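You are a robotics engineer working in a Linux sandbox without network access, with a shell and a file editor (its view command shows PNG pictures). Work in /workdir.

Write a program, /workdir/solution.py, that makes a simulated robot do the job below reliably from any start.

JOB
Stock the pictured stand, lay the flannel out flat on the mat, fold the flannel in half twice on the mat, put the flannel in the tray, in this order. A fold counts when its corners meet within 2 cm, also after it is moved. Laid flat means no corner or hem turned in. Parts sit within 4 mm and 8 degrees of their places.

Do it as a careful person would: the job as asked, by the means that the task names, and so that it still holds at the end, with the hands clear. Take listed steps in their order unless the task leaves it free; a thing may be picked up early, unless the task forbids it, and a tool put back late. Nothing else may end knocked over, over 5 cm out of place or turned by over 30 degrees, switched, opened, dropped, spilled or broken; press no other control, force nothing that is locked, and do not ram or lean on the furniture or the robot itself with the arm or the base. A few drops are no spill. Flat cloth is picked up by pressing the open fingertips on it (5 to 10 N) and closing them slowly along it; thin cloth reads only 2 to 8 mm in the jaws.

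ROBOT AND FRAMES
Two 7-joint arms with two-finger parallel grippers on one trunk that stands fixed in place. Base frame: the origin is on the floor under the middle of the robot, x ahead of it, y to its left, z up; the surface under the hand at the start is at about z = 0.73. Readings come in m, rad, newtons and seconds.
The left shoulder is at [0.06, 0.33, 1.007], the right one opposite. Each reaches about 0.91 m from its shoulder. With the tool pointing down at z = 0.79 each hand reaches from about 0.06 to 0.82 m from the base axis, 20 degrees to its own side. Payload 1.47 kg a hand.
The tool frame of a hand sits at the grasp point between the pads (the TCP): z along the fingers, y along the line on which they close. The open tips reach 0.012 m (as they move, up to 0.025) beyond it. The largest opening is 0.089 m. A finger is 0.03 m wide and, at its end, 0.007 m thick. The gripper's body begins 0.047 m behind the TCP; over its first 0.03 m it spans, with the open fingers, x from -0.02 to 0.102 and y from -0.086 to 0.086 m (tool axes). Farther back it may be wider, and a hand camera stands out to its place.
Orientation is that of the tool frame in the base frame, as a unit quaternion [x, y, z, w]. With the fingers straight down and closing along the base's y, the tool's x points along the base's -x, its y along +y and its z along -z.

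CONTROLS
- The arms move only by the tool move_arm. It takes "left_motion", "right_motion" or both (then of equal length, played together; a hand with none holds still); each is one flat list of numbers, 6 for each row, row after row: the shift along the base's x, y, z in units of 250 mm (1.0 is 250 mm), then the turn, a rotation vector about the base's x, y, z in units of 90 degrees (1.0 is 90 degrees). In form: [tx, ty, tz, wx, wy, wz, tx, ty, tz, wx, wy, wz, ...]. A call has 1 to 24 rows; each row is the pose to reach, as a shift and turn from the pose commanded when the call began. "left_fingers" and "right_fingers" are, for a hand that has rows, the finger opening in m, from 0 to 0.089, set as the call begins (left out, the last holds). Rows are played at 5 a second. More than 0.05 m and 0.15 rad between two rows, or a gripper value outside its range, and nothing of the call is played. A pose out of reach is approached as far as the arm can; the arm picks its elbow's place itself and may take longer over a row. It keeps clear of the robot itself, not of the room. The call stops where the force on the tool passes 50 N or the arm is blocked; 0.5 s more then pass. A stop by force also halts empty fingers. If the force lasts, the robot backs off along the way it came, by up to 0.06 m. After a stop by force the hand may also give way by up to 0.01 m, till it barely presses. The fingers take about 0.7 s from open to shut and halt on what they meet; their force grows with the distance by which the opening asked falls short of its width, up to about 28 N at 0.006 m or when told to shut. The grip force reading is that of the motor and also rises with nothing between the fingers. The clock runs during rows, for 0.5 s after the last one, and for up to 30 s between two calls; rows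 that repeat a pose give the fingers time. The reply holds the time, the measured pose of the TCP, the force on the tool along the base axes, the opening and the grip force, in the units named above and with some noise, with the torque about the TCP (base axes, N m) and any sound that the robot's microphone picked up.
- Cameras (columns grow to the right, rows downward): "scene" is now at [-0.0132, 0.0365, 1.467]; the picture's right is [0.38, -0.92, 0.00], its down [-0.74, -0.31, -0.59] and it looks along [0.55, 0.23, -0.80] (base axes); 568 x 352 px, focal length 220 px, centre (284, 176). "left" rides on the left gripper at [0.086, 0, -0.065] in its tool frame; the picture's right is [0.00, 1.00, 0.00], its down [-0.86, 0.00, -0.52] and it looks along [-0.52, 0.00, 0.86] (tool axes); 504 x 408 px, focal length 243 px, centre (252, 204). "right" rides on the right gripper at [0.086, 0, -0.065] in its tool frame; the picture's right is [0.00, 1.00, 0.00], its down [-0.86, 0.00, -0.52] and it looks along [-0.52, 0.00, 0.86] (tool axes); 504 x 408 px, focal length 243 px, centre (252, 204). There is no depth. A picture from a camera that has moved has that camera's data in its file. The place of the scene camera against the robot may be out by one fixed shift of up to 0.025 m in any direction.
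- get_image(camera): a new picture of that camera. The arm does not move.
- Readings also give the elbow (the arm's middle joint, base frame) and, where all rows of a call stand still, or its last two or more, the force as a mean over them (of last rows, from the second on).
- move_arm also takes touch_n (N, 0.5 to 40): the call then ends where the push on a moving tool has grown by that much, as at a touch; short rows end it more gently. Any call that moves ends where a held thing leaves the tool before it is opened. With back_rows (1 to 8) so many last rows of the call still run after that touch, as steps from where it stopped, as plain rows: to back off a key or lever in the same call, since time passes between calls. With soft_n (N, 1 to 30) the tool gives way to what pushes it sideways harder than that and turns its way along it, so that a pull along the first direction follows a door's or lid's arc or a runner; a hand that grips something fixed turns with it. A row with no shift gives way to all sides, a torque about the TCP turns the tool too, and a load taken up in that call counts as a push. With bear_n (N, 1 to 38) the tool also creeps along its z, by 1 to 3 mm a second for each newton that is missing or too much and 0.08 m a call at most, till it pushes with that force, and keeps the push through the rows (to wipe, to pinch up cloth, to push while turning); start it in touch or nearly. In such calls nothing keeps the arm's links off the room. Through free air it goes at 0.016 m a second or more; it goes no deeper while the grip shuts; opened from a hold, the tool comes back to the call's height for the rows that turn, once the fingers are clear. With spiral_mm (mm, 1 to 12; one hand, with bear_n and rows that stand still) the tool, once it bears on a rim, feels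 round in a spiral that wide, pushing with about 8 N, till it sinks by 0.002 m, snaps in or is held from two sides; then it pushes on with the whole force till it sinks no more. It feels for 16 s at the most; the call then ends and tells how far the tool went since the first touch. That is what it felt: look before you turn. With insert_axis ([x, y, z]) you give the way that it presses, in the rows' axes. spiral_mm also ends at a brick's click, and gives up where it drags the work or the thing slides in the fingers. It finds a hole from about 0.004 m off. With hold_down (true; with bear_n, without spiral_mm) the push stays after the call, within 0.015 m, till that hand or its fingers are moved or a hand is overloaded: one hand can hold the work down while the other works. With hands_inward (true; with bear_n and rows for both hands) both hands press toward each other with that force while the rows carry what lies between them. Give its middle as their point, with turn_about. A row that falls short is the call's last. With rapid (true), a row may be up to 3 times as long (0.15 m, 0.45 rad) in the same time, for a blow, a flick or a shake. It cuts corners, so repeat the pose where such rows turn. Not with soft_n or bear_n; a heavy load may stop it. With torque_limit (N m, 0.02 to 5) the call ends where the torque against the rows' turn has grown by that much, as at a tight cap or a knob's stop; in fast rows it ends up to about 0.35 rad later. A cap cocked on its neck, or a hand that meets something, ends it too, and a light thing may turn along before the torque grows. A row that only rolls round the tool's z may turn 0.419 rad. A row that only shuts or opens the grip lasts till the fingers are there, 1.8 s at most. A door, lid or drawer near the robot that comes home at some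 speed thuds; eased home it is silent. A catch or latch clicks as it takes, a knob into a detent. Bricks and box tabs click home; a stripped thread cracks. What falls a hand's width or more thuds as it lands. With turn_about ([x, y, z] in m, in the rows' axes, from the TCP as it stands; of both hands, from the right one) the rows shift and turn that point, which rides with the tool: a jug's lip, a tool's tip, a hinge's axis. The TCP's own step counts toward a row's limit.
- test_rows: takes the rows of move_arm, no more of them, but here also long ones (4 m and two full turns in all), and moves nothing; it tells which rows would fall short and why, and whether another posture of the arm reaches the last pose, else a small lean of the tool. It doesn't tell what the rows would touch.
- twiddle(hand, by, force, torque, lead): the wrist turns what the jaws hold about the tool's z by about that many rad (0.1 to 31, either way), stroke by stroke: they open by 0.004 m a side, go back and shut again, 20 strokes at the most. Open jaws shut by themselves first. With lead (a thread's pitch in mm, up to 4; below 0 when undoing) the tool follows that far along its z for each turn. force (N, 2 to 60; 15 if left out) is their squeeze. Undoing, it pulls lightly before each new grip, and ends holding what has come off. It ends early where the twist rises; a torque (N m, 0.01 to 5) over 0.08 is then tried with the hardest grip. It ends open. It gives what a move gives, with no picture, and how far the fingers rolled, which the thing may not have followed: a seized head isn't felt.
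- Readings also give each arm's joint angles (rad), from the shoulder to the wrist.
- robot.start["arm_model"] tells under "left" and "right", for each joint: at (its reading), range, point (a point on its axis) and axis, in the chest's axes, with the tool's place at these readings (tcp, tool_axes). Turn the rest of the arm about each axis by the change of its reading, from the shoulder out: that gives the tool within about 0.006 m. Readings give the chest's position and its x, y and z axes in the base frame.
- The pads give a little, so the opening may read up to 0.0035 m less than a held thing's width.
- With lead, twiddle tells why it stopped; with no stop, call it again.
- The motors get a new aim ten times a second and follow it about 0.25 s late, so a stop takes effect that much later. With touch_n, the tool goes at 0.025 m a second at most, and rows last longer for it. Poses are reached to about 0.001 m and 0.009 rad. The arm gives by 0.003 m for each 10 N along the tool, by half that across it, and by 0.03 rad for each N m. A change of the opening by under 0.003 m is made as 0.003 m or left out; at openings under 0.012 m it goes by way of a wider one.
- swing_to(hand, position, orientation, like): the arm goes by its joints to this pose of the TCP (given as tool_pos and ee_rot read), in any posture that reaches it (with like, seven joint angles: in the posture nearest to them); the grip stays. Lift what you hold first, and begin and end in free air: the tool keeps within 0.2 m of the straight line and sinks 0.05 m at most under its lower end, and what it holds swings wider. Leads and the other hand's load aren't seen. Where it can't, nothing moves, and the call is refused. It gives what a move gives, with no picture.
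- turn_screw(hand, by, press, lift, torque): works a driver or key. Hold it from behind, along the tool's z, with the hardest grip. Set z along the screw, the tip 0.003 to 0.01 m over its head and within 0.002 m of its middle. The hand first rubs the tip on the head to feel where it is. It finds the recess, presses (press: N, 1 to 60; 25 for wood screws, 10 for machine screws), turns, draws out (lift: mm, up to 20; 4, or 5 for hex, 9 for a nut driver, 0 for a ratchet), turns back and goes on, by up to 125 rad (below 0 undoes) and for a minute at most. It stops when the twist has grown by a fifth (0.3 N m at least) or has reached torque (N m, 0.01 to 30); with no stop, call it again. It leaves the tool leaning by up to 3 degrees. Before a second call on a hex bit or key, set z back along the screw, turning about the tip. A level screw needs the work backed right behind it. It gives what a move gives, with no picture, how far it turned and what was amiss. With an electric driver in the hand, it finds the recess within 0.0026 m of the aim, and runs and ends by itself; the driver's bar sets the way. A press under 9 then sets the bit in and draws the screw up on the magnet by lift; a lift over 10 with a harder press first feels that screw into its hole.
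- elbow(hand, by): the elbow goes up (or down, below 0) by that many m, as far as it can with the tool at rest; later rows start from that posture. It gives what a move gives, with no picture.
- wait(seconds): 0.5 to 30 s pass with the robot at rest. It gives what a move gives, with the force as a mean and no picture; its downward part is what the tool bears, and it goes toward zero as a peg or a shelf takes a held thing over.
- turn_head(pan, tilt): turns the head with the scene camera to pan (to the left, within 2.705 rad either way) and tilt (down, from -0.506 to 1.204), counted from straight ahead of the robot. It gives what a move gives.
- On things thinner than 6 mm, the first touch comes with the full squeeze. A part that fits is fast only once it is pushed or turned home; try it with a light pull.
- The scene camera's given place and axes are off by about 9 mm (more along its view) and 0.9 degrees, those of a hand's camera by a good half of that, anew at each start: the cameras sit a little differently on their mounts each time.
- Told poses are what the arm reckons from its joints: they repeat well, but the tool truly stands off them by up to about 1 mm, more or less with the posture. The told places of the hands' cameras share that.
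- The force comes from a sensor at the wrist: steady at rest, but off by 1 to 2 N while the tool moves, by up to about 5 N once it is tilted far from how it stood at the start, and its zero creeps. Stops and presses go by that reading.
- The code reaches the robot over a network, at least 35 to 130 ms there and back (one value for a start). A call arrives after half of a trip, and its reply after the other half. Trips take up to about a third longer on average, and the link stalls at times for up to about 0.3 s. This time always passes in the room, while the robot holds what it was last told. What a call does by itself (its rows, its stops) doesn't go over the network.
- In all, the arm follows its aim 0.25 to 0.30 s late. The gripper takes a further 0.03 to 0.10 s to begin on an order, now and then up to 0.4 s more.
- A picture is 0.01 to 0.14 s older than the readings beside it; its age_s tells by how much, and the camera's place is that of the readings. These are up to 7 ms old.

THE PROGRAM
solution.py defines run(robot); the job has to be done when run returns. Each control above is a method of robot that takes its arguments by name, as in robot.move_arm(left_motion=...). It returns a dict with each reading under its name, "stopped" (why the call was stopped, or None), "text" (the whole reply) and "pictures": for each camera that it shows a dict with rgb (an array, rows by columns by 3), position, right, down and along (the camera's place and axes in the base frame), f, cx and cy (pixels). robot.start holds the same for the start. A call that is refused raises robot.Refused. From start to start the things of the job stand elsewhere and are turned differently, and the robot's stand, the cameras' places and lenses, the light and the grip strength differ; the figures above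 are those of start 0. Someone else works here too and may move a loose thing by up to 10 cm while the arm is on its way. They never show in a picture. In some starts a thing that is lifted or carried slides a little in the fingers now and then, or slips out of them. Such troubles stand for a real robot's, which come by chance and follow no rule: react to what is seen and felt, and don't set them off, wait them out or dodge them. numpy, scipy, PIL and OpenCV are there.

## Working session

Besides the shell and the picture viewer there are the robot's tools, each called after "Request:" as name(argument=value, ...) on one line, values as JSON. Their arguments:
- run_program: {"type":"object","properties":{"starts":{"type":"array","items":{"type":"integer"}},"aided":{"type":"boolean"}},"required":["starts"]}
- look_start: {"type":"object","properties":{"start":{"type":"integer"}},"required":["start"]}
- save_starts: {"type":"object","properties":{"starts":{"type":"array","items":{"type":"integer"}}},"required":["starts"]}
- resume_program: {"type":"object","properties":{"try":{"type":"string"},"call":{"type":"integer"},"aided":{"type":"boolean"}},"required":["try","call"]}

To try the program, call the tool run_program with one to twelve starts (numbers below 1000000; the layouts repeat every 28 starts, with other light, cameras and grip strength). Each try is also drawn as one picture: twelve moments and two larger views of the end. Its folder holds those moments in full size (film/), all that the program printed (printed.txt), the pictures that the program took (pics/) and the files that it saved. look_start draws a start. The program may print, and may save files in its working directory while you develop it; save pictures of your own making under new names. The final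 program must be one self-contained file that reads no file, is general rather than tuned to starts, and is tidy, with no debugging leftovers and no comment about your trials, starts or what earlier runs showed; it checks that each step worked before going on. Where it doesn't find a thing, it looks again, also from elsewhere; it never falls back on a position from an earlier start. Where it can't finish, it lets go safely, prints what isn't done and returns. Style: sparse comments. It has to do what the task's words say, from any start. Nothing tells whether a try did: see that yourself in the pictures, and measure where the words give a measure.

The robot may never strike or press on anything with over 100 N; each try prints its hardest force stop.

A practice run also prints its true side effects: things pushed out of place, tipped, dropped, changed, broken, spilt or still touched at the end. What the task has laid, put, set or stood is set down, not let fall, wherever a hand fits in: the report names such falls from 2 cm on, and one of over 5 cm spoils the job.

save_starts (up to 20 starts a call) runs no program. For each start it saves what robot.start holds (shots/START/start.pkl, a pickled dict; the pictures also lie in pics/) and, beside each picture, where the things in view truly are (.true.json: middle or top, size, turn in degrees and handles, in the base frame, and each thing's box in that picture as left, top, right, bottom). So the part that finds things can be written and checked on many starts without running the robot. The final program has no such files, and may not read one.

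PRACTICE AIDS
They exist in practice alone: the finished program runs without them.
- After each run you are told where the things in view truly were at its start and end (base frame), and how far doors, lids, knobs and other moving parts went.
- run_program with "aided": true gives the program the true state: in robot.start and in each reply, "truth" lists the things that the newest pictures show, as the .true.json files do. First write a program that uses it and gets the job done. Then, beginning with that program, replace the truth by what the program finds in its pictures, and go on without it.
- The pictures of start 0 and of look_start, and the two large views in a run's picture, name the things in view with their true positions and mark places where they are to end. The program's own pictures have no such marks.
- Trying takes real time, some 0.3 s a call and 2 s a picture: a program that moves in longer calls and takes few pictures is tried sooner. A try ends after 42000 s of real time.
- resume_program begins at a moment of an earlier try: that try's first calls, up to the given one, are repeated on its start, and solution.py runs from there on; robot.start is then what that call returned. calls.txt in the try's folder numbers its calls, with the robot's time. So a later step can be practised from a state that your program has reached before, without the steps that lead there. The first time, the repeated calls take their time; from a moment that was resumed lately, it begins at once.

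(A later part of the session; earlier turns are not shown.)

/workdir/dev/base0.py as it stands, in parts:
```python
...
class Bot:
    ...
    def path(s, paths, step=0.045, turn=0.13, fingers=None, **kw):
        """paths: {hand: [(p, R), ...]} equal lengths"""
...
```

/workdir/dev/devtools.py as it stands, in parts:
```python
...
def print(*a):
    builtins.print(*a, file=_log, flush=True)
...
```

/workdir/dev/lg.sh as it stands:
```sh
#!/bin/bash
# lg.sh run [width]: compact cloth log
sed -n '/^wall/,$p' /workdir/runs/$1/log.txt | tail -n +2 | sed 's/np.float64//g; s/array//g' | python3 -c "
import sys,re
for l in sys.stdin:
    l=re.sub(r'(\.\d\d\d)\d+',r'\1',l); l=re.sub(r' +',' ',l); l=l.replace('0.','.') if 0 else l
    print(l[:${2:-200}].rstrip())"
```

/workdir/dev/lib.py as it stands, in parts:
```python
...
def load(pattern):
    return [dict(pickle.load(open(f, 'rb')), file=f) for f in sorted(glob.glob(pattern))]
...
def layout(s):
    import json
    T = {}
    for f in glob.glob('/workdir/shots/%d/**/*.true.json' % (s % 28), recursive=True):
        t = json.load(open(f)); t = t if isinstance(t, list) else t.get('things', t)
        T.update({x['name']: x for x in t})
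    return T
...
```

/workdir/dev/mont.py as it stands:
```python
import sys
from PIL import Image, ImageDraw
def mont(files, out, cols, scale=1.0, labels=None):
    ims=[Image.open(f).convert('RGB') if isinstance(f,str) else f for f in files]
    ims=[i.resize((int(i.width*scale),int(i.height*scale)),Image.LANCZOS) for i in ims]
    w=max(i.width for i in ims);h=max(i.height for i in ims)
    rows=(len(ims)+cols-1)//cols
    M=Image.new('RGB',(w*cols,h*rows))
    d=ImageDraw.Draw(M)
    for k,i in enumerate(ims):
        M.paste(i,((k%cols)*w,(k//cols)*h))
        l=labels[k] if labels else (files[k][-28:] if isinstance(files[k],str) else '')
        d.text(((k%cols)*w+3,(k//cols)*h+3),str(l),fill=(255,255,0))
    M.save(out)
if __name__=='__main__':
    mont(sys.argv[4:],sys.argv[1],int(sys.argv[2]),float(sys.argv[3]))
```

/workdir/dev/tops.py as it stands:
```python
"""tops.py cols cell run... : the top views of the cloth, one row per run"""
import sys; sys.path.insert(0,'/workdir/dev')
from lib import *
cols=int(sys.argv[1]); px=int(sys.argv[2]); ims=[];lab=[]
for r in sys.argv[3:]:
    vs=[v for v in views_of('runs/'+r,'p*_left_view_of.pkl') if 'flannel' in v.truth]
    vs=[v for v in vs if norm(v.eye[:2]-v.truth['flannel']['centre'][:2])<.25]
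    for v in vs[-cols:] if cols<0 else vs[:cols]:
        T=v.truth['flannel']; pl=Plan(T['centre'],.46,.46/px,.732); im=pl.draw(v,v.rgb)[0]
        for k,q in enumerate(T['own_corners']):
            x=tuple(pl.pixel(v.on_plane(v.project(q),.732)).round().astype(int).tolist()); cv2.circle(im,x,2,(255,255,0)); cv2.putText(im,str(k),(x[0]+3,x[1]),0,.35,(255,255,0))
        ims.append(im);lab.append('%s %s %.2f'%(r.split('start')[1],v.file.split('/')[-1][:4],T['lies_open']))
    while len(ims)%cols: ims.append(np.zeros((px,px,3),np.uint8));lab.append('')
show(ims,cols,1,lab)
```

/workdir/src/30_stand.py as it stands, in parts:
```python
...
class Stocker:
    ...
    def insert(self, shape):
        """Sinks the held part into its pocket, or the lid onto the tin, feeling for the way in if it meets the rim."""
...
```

View /workdir/start0/pics/000_scene.png

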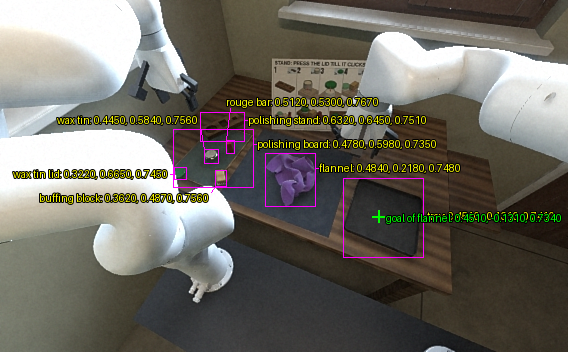

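```bash
cd /workdir; python3 dev/rooms.py; cp view/a.png view/rooms.png; python3 dev/tops.py 5 250 010_start0 010_start30 010_start60 010_start89 010_start118 010_start147; for r in 010_start0 010_start30; do dev/lg.sh $r 170 | head -40; done
```

```text
outline 0.375 [0.149 0.162 0.133 0.222] open 0.3 top 0.802 own 351,205,1 416,176,1 568,163,1 491,354,1
spot (([0.475, 0.206]), (-5.551e-17))
choose 2.913 [('right', ([0.374, 0.199, 0.757]), -2.352, (-1.570), (1.708)), ('left', ([0.505, 0.335, 0.757]), -1.889, (-1.570), (1.862))]
near right [7.045 5.332] 0.266
pinch right [0.757 2.2 0.757 4.7 0.757 5.5 0.757 5.9 0.757 5.81 ] 0.002
near left [2.778 2.055] -0.072
pinch left [0.756 4.1 0.756 6. 0.757 6.2 0.757 5.3 0.758 8.01 ] 0.002
stretched 0.2 0.256 [-0.3 -1.6 -0.1] [-0.6 0.9 -1.2] 0.002 0.002
hang open 0.1 top 1.044 own 667,48,268 658,111,4 662,362,7 665,336,282 [([0.665, 0.333 , 1.03 ]), ([0.666, 0.079, 1.030])] [0.002, 0.002]
laid open 0.78 top 0.776 own 345,40,1 627,144,43 569,389,1 339,336,1 [([0.355, 0.333, 0.738]), ([0.355, 0.079, 0.737])] [0.002, 0.002]
outline 1.055 [0.294 0.282 0.290 0.306] open 0.82 top 0.776 own 349,35,1 627,144,43 569,389,1 315,338,1
spot (([0.475, 0.206]), (-5.551e-17))
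choose 0.443 [('right', ([0.368, 0.047, 0.757]), -4.709, (-4.712), (1.714)), ('left', ([0.339, 0.330, 0.757]), -1.122, (-1.570), (1.744))]
near right [1.638 2.925] -0.173
pinch right [0.756 3.6 0.756 6.9 0.756 4.6 0.756 6. 0.756 5.1 ] 0.002
near left [-3.035 6.335] -0.207
pinch left [0.756 6.2 0.757 8.9 0.757 9.2 0.756 5.4 0.756 5.44 ] 0.002
stretched 0.263 0.290 [ 0.3 -0.1 0.2] [-0.3 -0.5 -0.8] 0.002 0.002
hang open 0.11 top 1.037 own 665,47,297 664,55,17 647,357,1 665,338,272 [([0.665, 0.350, 1.029]), ([0.665 , 0.062, 1.029])] [0.002, 0.002]
laid open 0.83 top 0.755 own 355,48,7 632,70,10 599,367,1 348,340,1 [([0.355, 0.350, 0.738]), ([0.354, 0.062, 0.738])] [0.002, 0.002]
outline 1.085 [0.294 0.311 0.279 0.309] open 0.85 top 0.754 own 332,44,5 632,69,10 599,367,1 350,342,1
spot (([0.475, 0.206]), (-5.551e-17))
choose 1.269 [('left', ([0.607, 0.361, 0.757]), -1.628, (-1.570), (1.564)), ('right', ([0.614, 0.076, 0.757]), -4.556, (-4.712), (1.938))]
near left [-4.618 -6.559] 0.234
pinch left [0.757 4.1 0.757 7.2 0.758 5.9 0.757 5.8 0.757 5.31 ] 0.002
near right [4.087 4.231] 0.211
pinch right [0.756 2.7 0.757 5.3 0.757 6.2 0.756 5.6 0.756 5.75 ] 0.001
stretched 0.263 0.290 [-0.5 -0.3 -0.3] [-0.3 0.4 -1.4] 0.002 0.001
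hang open 0.13 top 1.039 own 637,79,1 704,72,297 681,356,258 683,366,41 [([0.665, 0.349, 1.029]), ([0.664, 0.062, 1.030])] [0.002, 0.000]
outline 1.015 [0.264 0.317 0.272 0.332] open 0.8 top 0.761 own 634,89,1 415,62,31 396,362,3 611,400,6
spot (([0.475, 0.206]), (-5.551e-17))
choose 1.927 [('right', ([0.420, 0.055, 0.757]), -2.916, (-1.570), (1.691)), ('left', ([0.648, 0.108, 0.757]), -2.927, (-1.570), (1.839))]
near right [-15.947 8.686] -0.197
pinch right [0.757 3.2 0.757 6.2 0.757 5.8 0.757 6.1 0.757 6.04 ] 0.007
near left [-8.005 -2.291] -0.193
pinch left [0.757 3.5 0.758 5.7 0.758 6.5 0.757 6.5 0.757 5.38 ] 0.002
stretched 0.238 0.268 [-0.3 -1.6 -0.5] [-0.1 0.5 -0.9] 0.002 0.003
hang open 0.1 top 1.043 own 682,337,300 656,88,313 615,131,20 654,359,7 [([0.664, 0.339, 1.030]), ([0.665, 0.073, 1.029])] [0.002, 0.003]
laid open 0.65 top 0.759 own 372,337,5 354,86,28 526,112,1 588,356,1 [([0.355, 0.339, 0.739 ]), ([0.355, 0.074, 0.741])] [0.002, 0.004]
outline 0.869 [0.265 0.286 0.276 0.275] open 0.68 top 0.764 own 377,329,28 320,92,23 524,112,1 588,356,1
outline 0.346 [0.139 0.145 0.135 0.220] open 0.28 top 0.804 own 320,219,3 379,179,1 519,161,1 471,356,1
spot (([0.425, 0.229]), (-5.551e-17))
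choose 2.481 [('right', ([0.341, 0.224, 0.757]), -2.646, (-2.236), (0.968)), ('left', ([0.476, 0.337, 0.757]), -1.942, (-1.570), (1.911))]
near: no tip right True
pinch right [0.754 3.6 0.754 4.7 0.755 6.4 0.755 6.6 0.754 5.83 ] 0.002
near left [0.868 1.628] -0.123
pinch left [0.755 4.3 0.756 6.3 0.756 5.6 0.756 5.6 0.755 5.59 ] 0.003
stretched 0.2 0.280 [ 1.7 -1.8 0.3] [ 0.2 1.8 -0.3] 0.003 0.002
hang open 0.13 top 1.072 own 601,74,297 570,92,56 621,349,1 615,381,299 [([0.614, 0.367, 1.029]), ([0.615, 0.091, 1.030])] [0.003, 0.002]
laid open 0.81 top 0.786 own 291,73,12 548,93,1 610,392,1 305,382,8 [([0.304, 0.368, 0.737]), ([0.305, 0.090, 0.737])] [0.003, 0.002]
outline 1.081 [0.271 0.305 0.316 0.284] open 0.86 top 0.761 own 307,80,1 548,93,1 610,392,1 287,378,3
spot (([0.425, 0.229]), (-5.551e-17))
choose 0.860 [('right', ([0.308, 0.104, 0.757]), -4.440, (-4.899), (1.242)), ('left', ([0.300, 0.371, 0.757]), -1.485, (-1.570), (1.688))]
near right [ 4.517 -10.446] 0.204
pinch right [0.756 4. 0.756 5.6 0.756 7.1 0.756 6.2 0.756 6.27 ] 0.002
near left [ 3.003 -8.272] 0.203
pinch left [0.756 3.2 0.756 5.3 0.756 8.1 0.756 5.1 0.755 6.75 ] 0.002
stretched 0.263 0.290 [ 1.8 -0.4 0.3] [0.1 0.6 0. ] 0.002 0.002
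hang open 0.17 top 1.043 own 613,76,300 616,90,4 625,418,1 614,391,301 [([0.614, 0.373, 1.029]), ([0.614, 0.085, 1.030])] [0.002, 0.002]
laid open 0.88 top 0.754 own 303,77,9 552,90,1 574,415,1 305,390,10 [([0.305, 0.372, 0.738]), ([0.305, 0.086, 0.737])] [0.002, 0.002]
outline 1.104 [0.289 0.34 0.301 0.324] open 0.89 top 0.747 own 296,70,6 552,90,1 574,415,1 288,392,1
fold plan [((0.151), 'left', ([0.302, 0.384 , 0.757]), -1.509, ([-0.449, -0.027])), ((0.310), 'right', ([0.304, 0.086, 0.757]), -1.559, ([-0.3 , -0.003]))]
pinch left [0.755 3.2 0.756 5. 0.756 7.9 0.756 8.3 0.755 7.09 ] 0.002
pinch right [0.755 3.5 0.756 6.8 0.756 5.3 0.756 6.7 0.756 6.68 ] 0.002
over open 0.44 top 0.757 own 548,75,13 543,89,1 563,415,1 556,408,13 [([0.556, 0.398, 0.742]), ([0.547, 0.089, 0.742])] [0.002, 0.002]
!! 135 ['release', 'fold'] ['right hand out of reach, approached as far as the arm can: row 4 (row 4: the arm is stretched; short by 0.012 m and 0.0 rad)']
!! 137 ['travel', 'park'] ['right hand out of reach, approached as far as the arm can: row 2 (row 2: the arm is stretched; short by 0.031 m and 0.0 rad)']
outline 0.556 [0.137 0.340 0.143 0.340] open 0.44 top 0.759 own 568,78,25 546,88,1 565,412,1 581,401,28
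fold plan [((0.198), 'left', ([0.503, 0.081, 0.757]), -3.200, ([-0.026, -0.449]))]
pinch left [0.757 3.1 0.757 4.6 0.757 5.7 0.757 5.3 0.756 6.27 ] 0.001
over open 0.28 top 0.767 own 577,339,13 552,261,24 568,410,1 586,397,31 [([0.522 , 0.383, 0.742])] [0.001]
outline 0.346 [0.140 0.214 0.144 0.183] open 0.28 top 0.767 own 578,340,13 552,260,24 568,410,1 586,397,31
DONE 271.1
```

View /workdir/view/a.png

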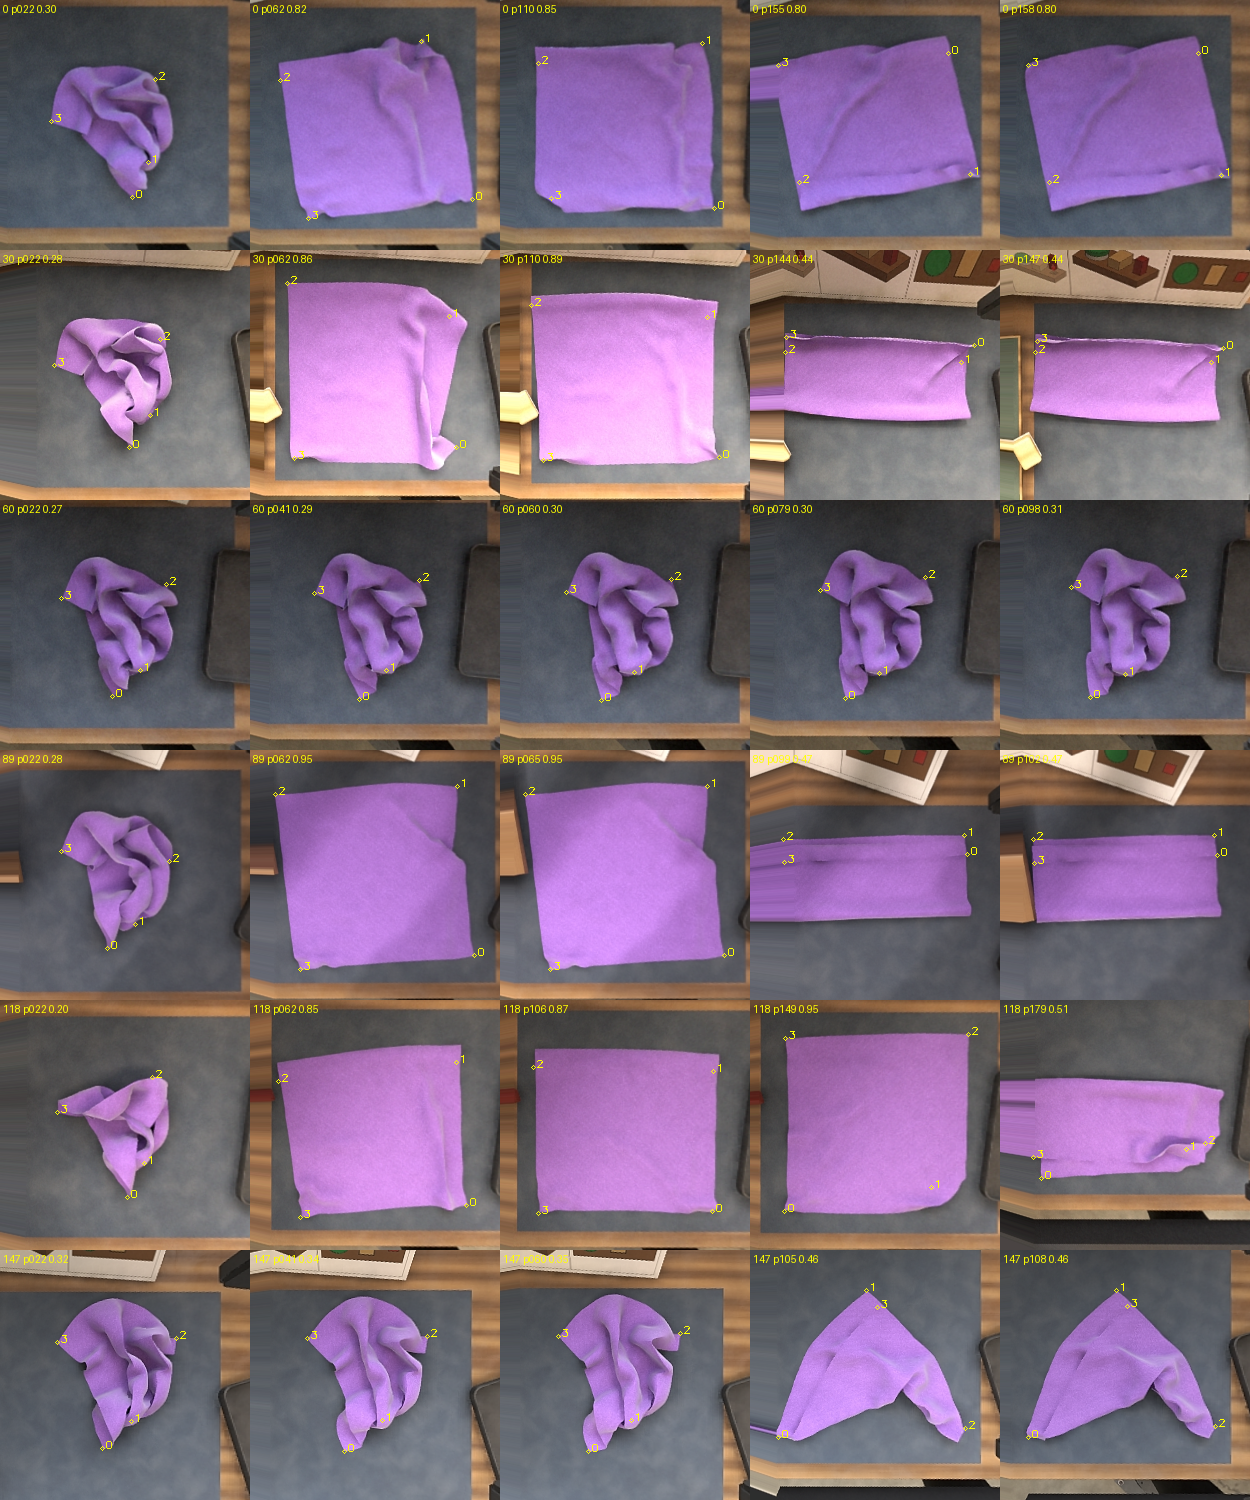

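View /workdir/view/rooms.png

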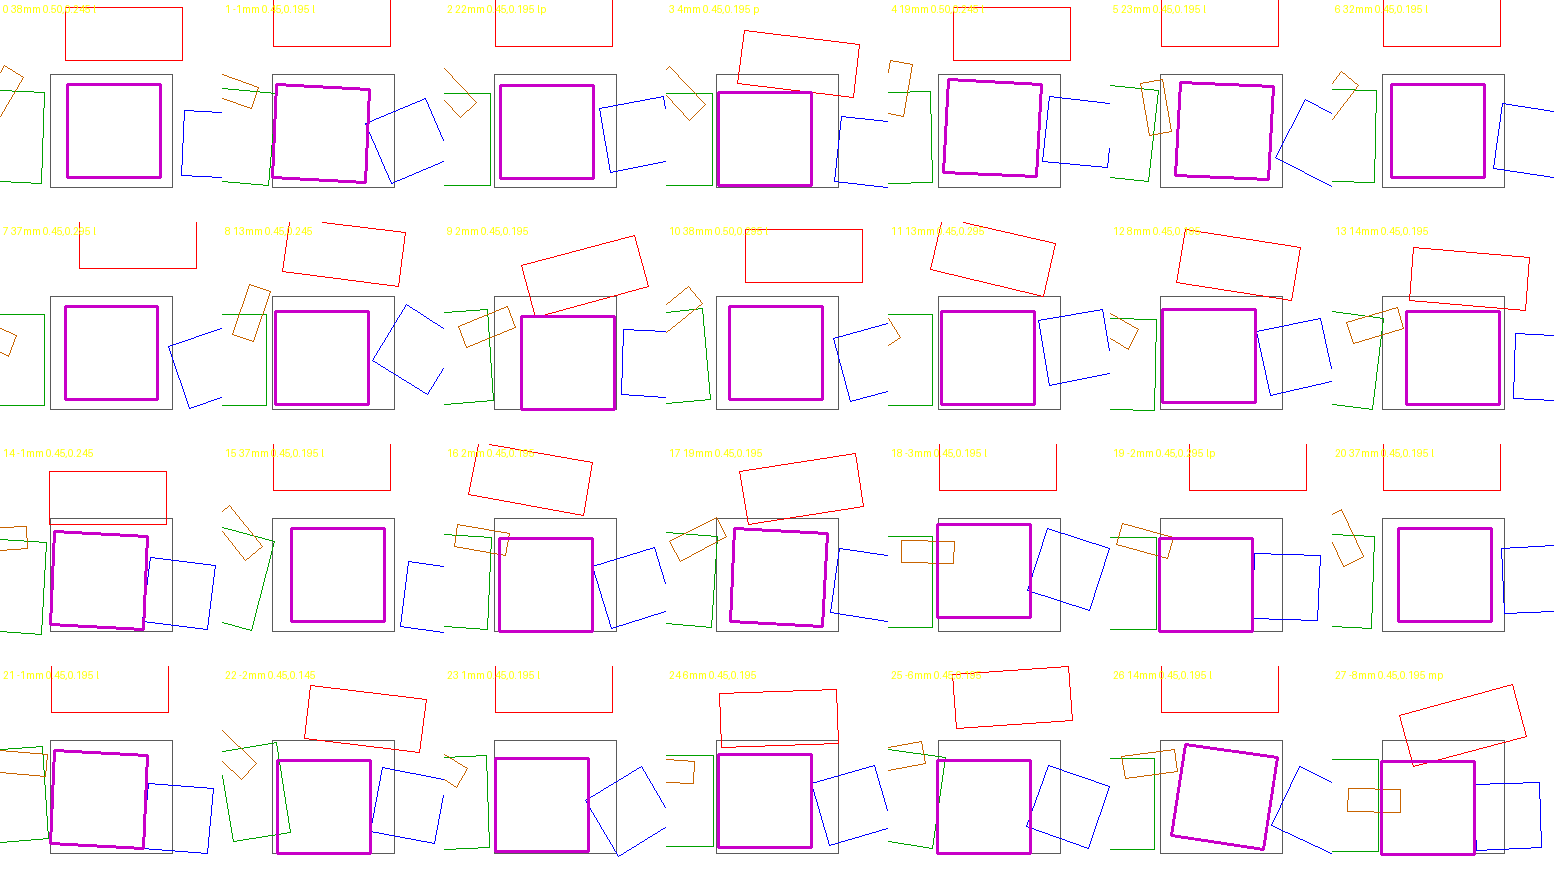

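```bash
cd /workdir; python3 - <<'E'
import pickle, numpy as np
np.set_printoptions(precision=3, suppress=True)
s=pickle.load(open('shots/0/start.pkl','rb'))
m=s['arm_model']
for h in ('left',):
    print({k:v for k,v in m[h].items() if k!='joints'} if isinstance(m[h],dict) else m[h])
    for j in m[h].get('joints',[]): print(j)
E
grep -h "out of reach" runs/01*/trace.txt | grep -o "(row[^)]*)" | sed 's/row [0-9]*: //; s/short by.*//' | sort | uniq -c | sort -rn | head; grep -h "test_rows" runs/01[1-5]*/trace.txt | grep -v "every row" | cut -c1-330 | head -8; dev/lg.sh 016_start89 200
```

```text
{'at': [-0.97023, -0.41155, 0.30875, 2.06071, 0.12339, 1.4762, 2.44748], 'range': [[-3.05433, 3.05433], [-2.02458, 2.05949], [-3.05433, 3.05433], [-0.05236, 3.15905], [-3.05433, 3.05433], [-1.65806, 3.10669], [-3.05433, 3.05433]], 'point': [[0.06, 0.33, 0.0], [0.06, 0.33, 0.0], [-0.0062, 0.2333, 0.2685], [0.0328, 0.2621, 0.2885], [0.3059, 0.4785, 0.3326], [0.3059, 0.4785, 0.3326], [0.3641, 0.5272, 0.2355]], 'axis': [[0.0, 0.0, -1.0], [-0.825, 0.5651, 0.0], [0.2261, 0.33, -0.9165], [-0.6286, 0.7682, 0.1216], [-0.763, -0.6394, 0.095], [-0.6423, 0.7664, -0.001], [-0.0002, 0.0012, 1.0]], 'slides': [False, False, False, False, False, False, False], 'tcp': [0.3641, 0.5271, 0.0857], 'tool_axes': [[-1.0, -0.0035, -0.0002], [-0.0035, 1.0, -0.0012], [0.0002, -0.0012, -1.0]]}
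      5 (the arm is stretched; 
      1 (the arm would meet the robot's body; 
9 can_play<run test_rows  ['left hand would fall short: row 13, 14 (row 13: the arm is stretched; short by 0.034 m and 0.052 rad; no clear posture reaches the last pose from here; it does with the tool turned by [0.0, -0.524, 0.0] rad about the base axes)']
15 can_play<run test_rows  ['right hand would fall short: row 13, 14 (row 13: the arm is stretched; short by 0.009 m and 0.017 rad; no clear posture reaches the last pose from here; it does with the tool turned by [0.262, 0.0, 0.0] rad about the base axes)']
16 can_play<run test_rows  ['right hand would fall short: row 21 (row 21: joint 2, 7 at its end (1 is at the shoulder); short by 0.002 m and 0.105 rad; another posture of the arm reaches the last pose)']
17 can_play<run test_rows  ['right hand would fall short: row 21 (row 21: joint 2, 7 at its end (1 is at the shoulder); short by 0.002 m and 0.105 rad; another posture of the arm reaches the last pose)']
18 can_play<run test_rows  ['right hand would fall short: row 21 (row 21: joint 7 at its end (1 is at the shoulder); short by 0.0 m and 0.07 rad; another posture of the arm reaches the last pose)']
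19 can_play<run test_rows  ['right hand would fall short: row 21 (row 21: joint 7 at its end (1 is at the shoulder); short by 0.0 m and 0.07 rad; another posture of the arm reaches the last pose)']
20 can_play<run test_rows  ['right hand would fall short: row 21, 22 (row 21: joint 7 at its end (1 is at the shoulder); short by 0.0 m and 0.192 rad; another posture of the arm reaches the last pose)']
21 can_play<run test_rows  ['right hand would fall short: row 21, 22 (row 21: joint 7 at its end (1 is at the shoulder); short by 0.0 m and 0.192 rad; another posture of the arm reaches the last pose)']
open 0.95 top 0.747 own 295,17,1 606,49,5 592,383,1 270,337,1
 travel right [0.306 0.029 0.757] 0.102 True
 travel left [0.593 0.059 0.757] -3.039 True
 corner left True moved [ 0. -1.] true 1 [-0. 1. 5.]
 corner right True moved [0. 1.] true 0 [-0. -1. 1.]
 ['l F3.4 in63.9 al20.6 z-1.7', 'r F3.4 in13.1 al-10.0 z-0.9']
press l c1 d[11, -9, 5] z-1.7 F3.8 Mx0.20 g44.5 | r c0 d[-12, -15, 1] z-0.9 F3.3 Mx-0.08 g44.5
 ['l F6.2 in34.7 al6.7 z-0.8', 'r F8.2 in3.7 al-12.0 z0.0']
 ['l F6.9 in22.9 al10.5 z-0.2', 'r F6.8 in8.5 al-2.8 z0.5']
 ['l F6.8 in16.4 al14.1 z0.3', 'r F7.4 in4.4 al-2.3 z0.5']
close1 l c1 d[1, -8, 15] z0.3 F7.1 Mx0.08 g18.2 | r c0 d[-13, -9, 1] z0.5 F7.2 Mx-0.01 g19.2
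 ['l F6.0 in12.7 al10.5 z0.1', 'r F5.5 in-0.3 al-3.6 z0.0']
close2 l c1 d[1, -4, 15] z0.1 F6.3 Mx0.05 g10.9 | r c0 d[-13, -5, 1] z0.0 F5.3 Mx0.00 g11.5
shut l c1 d[1, -1, 15] z0.2 F6.2 Mx0.10 g3.2 | r c0 d[-14, -2, 2] z1.0 F6.2 Mx-0.09 g2.9
lift l c1 d[0, -1, 36] z21.3 F0.4 Mx-0.00 g3.2 | r c0 d[-14, -3, 24] z22.9 F-0.3 Mx-0.02 g2.9
 open 0.93 top 0.768 own 292,50,24 594,80,36 595,379,1 269,337,1
 corner left True moved [4. 2.] true 2 [-1. -0. 1.]
 corner right True moved [-2. 10.] true 3 [-0. 1. 2.]
over l c1 d[1, 0, 24] z8.9 F0.3 Mx-0.01 g3.2 | r c0 d[-14, -2, 10] z8.9 F-0.3 Mx-0.08 g2.9
 open 0.51 top 0.755 own 276,176,10 595,214,24 604,251,1 276,209,2
open l c1 d[4, 2, 26] z8.9 F0.4 Mx-0.01 g28.2 | r c0 d[-12, -16, 6] z9.0 F-0.3 Mx-0.02 g28.2
push l c2 d[15, -16, 1] z5.6 F0.7 Mx0.05 g28.2 | r c0 d[-9, -15, 6] z5.8 F-0.3 Mx-0.02 g28.2
up l c1 d[11, -21, 4] z55.2 F0.4 Mx0.03 g28.2 | r c0 d[-10, 13, 12] z56.7 F-0.2 Mx-0.03 g28.2
 open 0.5 top 0.743 own 277,242,12 602,244,4 606,249,1 275,240,2
outline 0.512 [0.349 0.168 0.331 0.168 ] open 0.5 top 0.743 own 277,242,12 602,244,4 606,249,1 275,240,2
[[0.268, 0.246], [0.27, 0.075], [0.618, 0.08], [0.616, 0.251]]
MARK 48
 travel right [0.283 0.087 0.757] -4.698 True
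 travel left [0.281 0.234 0.757] -1.557 True
 corner left True moved [ 8. -4.] true 0 [ 1. 0. 12.]
 corner right True moved [6. 7.] true 3 [ -1. 157. 2.]
 ['l F3.4 in-55.6 al-5.5 z-1.4', 'r F4.3 in-43.4 al2.4 z-1.1']
press l c3 d[-17, 10, 5] z-1.4 F3.9 Mx0.30 g50.6 | r c3 d[-15, 145, 5] z-1.1 F3.7 Mx-0.27 g50.6
 ['l F9.5 in-1.1 al-0.3 z-0.5', 'r F7.2 in-19.9 al-5.6 z0.2']
 ['l F5.9 in13.2 al-4.4 z0.4', 'r F8.2 in-2.1 al-6.9 z0.8']
 ['l F7.4 in15.0 al-3.5 z0.7', 'r F6.7 in9.8 al1.8 z0.8']
close1 l c3 d[-9, 6, 6] z0.7 F7.9 Mx-0.00 g19.2 | r c3 d[-6, 139, 6] z0.8 F6.2 Mx-0.03 g21.8
 ['l F9.6 in9.6 al0.4 z1.2', 'r F6.0 in13.5 al14.1 z0.9']
close2 l c3 d[-2, 5, 10] z1.2 F10.1 Mx0.04 g13.1 | r c3 d[-1, 138, 10] z0.9 F5.5 Mx-0.01 g12.2
shut l c3 d[0, 4, 11] z1.1 F7.6 Mx0.02 g4.5 | r c0 d[-1, 135, 25] z1.2 F4.5 Mx0.03 g3.8
lift l c3 d[1, 4, 32] z22.2 F0.3 Mx0.06 g4.5 | r c3 d[2, 138, 32] z22.2 F-0.4 Mx-0.02 g3.8
 open 0.46 top 0.778 own 315,233,46 600,240,4 605,244,1 317,234,32
 corner left True moved [-14. -4.] true 2 [ 3. -3. 1.]
 corner right True moved [-6. -1.] true 1 [-12. 161. 4.]
over l c3 d[1, 4, 23] z13.3 F1.9 Mx0.10 g3.8 | r c0 d[-9, 141, 37] z12.1 F-0.3 Mx-0.02 g3.8
 open 0.26 top 0.768 own 567,233,37 601,241,3 605,245,1 568,235,23
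open l c3 d[7, -10, 29] z14.4 F0.5 Mx0.10 g27.5 | r c3 d[-1, 128, 29] z12.5 F-0.3 Mx-0.06 g28.2
push l c3 d[-1, -7, 7] z6.8 F0.6 Mx0.07 g28.2 | r c3 d[-13, 144, 7] z8.3 F-0.2 Mx-0.05 g28.2
up l c3 d[-2, -5, 7] z57.0 F0.4 Mx0.08 g27.5 | r c3 d[-13, 146, 7] z58.0 F-0.4 Mx-0.07 g28.2
 open 0.25 top 0.753 own 627,247,7 623,246,3 623,250,1 619,235,7
outline 0.265 [0.165 0.164 0.165 0.181 ] open 0.25 top 0.753 own 627,247,7 623,246,3 623,250,1 619,235,7
```

```bash
cd /workdir; dev/lg.sh 010_start60 150 | head -24; dev/lg.sh 018_start89 200; python3 - <<'E'
import sys; sys.path.insert(0,'dev')
from lib import *
T=layout(3)
for k in ('tray','leaflet','mat','flannel'): print(T[k])
E
```

```text
outline 0.349 [0.154 0.123 0.227 0.147] open 0.27 top 0.792 own 355,250,1 403,199,1 561,151,1 536,344,2
spot (([0.475 , 0.285]), (-5.551e-17))
choose 2.627 [('right', ([0.379, 0.241, 0.757]), -2.471, (-1.570), (1.562)), ('left', ([0.545, 0.322, 0.757]), -2.086, (-1.570), (1.795))]
near right [0.417 4.026] 0.263
pinch right [0.759 2.5 0.759 4.6 0.759 4.4 0.759 5.1 0.758 5. ] 0.0
outline 0.370 [0.168 0.125 0.238 0.140] open 0.29 top 0.791 own 342,261,1 394,211,1 560,151,1 536,344,2
spot (([0.475 , 0.285]), (-5.551e-17))
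choose 2.616 [('right', ([0.362, 0.250, 0.757]), -2.680, (-1.570), (1.694)), ('left', ([0.545, 0.323 , 0.757]), -2.082, (-1.570), (1.771))]
near right [0.252 0.025] -0.023
pinch right [0.758 2.8 0.758 3.8 0.758 4.7 0.758 4.2 0.757 4.02 ] 0.0
outline 0.377 [0.167 0.134 0.242 0.150] open 0.3 top 0.791 own 338,280,1 389,219,1 560,151,1 536,344,2
spot (([0.475 , 0.285]), (-5.551e-17))
choose 2.572 [('right', ([0.355, 0.266, 0.757]), -2.848, (-1.570), (1.657)), ('left', ([0.545, 0.322, 0.757]), -2.098, (-1.570), (1.759))]
near right [0.846 0.215] -0.038
pinch right [0.757 2.8 0.757 5.7 0.757 6.5 0.757 6. 0.757 4.78 ] 0.0
outline 0.386 [0.171 0.134 0.244 0.153 ] open 0.3 top 0.793 own 338,298,1 384,235,1 560,151,1 537,345,2
spot (([0.475 , 0.285]), (-5.551e-17))
choose 2.777 [('right', ([0.355 , 0.283, 0.757]), -2.905, (-1.570), (1.717)), ('left', ([0.545, 0.323, 0.757]), -2.107, (-1.570), (1.786))]
near right [0.304 0.286] -0.022
pinch right [0.757 2.7 0.757 4.2 0.758 5.7 0.758 5.5 0.757 5.02 ] 0.0
outline 0.392 [0.173 0.136 0.249 0.155] open 0.31 top 0.794 own 337,312,1 379,246,1 560,151,1 538,346,2
spot (([0.475 , 0.285]), (-5.551e-17))
choose 2.772 [('right', ([0.352, 0.297, 0.757]), -2.994, (-1.570), (1.718)), ('left', ([0.546, 0.324, 0.757]), -2.153, (-1.570), (1.781))]
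near right [0.878 0.226 ] -0.047
open 0.25 top 0.753 own 627,247,7 623,246,3 623,250,1 619,235,7 [[0.466, 0.226], [0.494, 0.051], [0.665, 0.078], [0.637, 0.253]]
 travel right [0.501 0.064 0.757] -4.555 True
 travel left [0.477 0.215 0.757] -1.414 True
above l c3 d[139, 20, 7] z52.0 F-0.0 Mx0.08 g48.3 | r c3 d[115, 171, 7] z52.1 F-0.6 Mx-0.08 g48.0
 ['l F1.1 in-38.7 al-31.6 z-0.1', 'r F2.5 in-128.7 al0.3 z0.1']
press l c3 d[137, 19, 7] z-0.1 F1.4 Mx0.08 g48.3 | r c3 d[114, 171, 7] z0.1 F1.9 Mx-0.37 g48.6
 ['l F5.4 in5.8 al-4.4 z0.6', 'r F8.2 in-26.0 al-4.6 z1.1']
 ['l F6.5 in6.7 al9.1 z0.9', 'r F7.4 in-5.0 al-5.2 z1.5']
 ['l F8.2 in-5.8 al8.6 z2.4', 'r F6.3 in12.0 al1.9 z1.7']
close1 l c3 d[125, 16, 7] z2.4 F8.5 Mx0.10 g21.1 | r c3 d[100, 165, 7] z1.7 F5.8 Mx0.01 g20.8
 ['l F7.6 in6.2 al1.9 z3.0', 'r F6.1 in4.8 al8.6 z2.0']
close2 l c3 d[124, 17, 7] z3.0 F7.9 Mx0.03 g15.7 | r c3 d[100, 166, 7] z2.0 F5.6 Mx-0.04 g14.4
shut l c3 d[124, 17, 7] z3.3 F7.5 Mx0.06 g14.4 | r c3 d[101, 164, 7] z3.2 F7.6 Mx0.01 g6.1
lift l c3 d[120, 13, 7] z26.2 F-0.1 Mx0.07 g14.1 | r c3 d[96, 163, 7] z25.2 F-0.5 Mx-0.03 g4.8
 open 0.22 top 0.776 own 633,243,6 628,244,3 629,248,1 624,233,7
!! 32 ['run'] ['right hand out of reach, approached as far as the arm can: row 11 (row 11: the arm is stretched; short by 0.006 m and 0.0 rad)']
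hang l c3 d[11, 5, 70] z194.4 F-0.2 Mx0.02 g14.1 | r c3 d[-10, 153, 70] z189.9 F-0.6 Mx-0.03 g4.8
 open 0.07 top 0.945 own 598,247,64 588,244,51 582,247,46 610,239,70
there l c3 d[12, -7, 23] z146.3 F-0.1 Mx0.13 g13.4 | r c3 d[80, 126, 23] z145.1 F-0.5 Mx-0.02 g4.8
 open 0.09 top 0.896 own 532,-129,15 519,-126,7 519,-123,5 531,-140,23
over l c3 d[111, -53, 15] z16.7 F1.5 Mx0.10 g8.3 | r c3 d[178, 79, 15] z17.2 F0.8 Mx-0.05 g4.8
 open 0.22 top 0.774 own 515,-119,12 517,-125,5 517,-121,5 507,-123,15
open l c3 d[112, -54, 14] z16.2 F0.6 Mx0.04 g22.4 | r c3 d[179, 78, 14] z16.9 F-0.0 Mx-0.11 g21.8
push l c3 d[124, -51, 13] z17.1 F0.0 Mx0.05 g22.4 | r c3 d[191, 80, 13] z17.0 F-0.2 Mx-0.07 g21.8
up l c3 d[124, -52, 12] z70.0 F0.2 Mx0.04 g22.4 | r c3 d[192, 81, 12] z69.8 F-0.2 Mx-0.08 g21.8
 open 0.26 top 0.76 own 500,-103,12 502,-109,5 502,-104,5 490,-106,12
open 0.26 top 0.76 own 500,-103,12 502,-109,5 502,-104,5 490,-106,12
{'name': 'tray', 'centre': [0.372, -0.139, 0.741], 'size': [0.235, 0.235, 0.022], 'yaw': -96.0, 'tilt': 0, 'foot_top_z': [0.73, 0.752]}
{'name': 'leaflet', 'centre': [0.692, 0.118, 0.863], 'size': [0.42, 0.193, 0.265], 'yaw': -97.0, 'tilt': 0, 'foot_top_z': [0.73, 0.995], 'box': [0, 344, 147, 408]}
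{'name': 'mat', 'top': [0.45, 0.195, 0.73], 'size': [0.44, 0.41], 'yaw': -90.0}
{'name': 'flannel', 'centre': [0.465, 0.219, 0.754], 'corners': [[0.339, 0.211, 0.735], [0.492, 0.142, 0.757], [0.556, 0.175, 0.731], [0.471, 0.35, 0.733]], 'top_z': 0.822, 'own_corners': [[0.339, 0.211, 0.735], [0.4, 0.179, 0.731], [0.556, 0.175, 0.731], [0.456, 0.347, 0.731]], 'lies_open': 0.21, 'box': [21, 274, 84, 357]}
```

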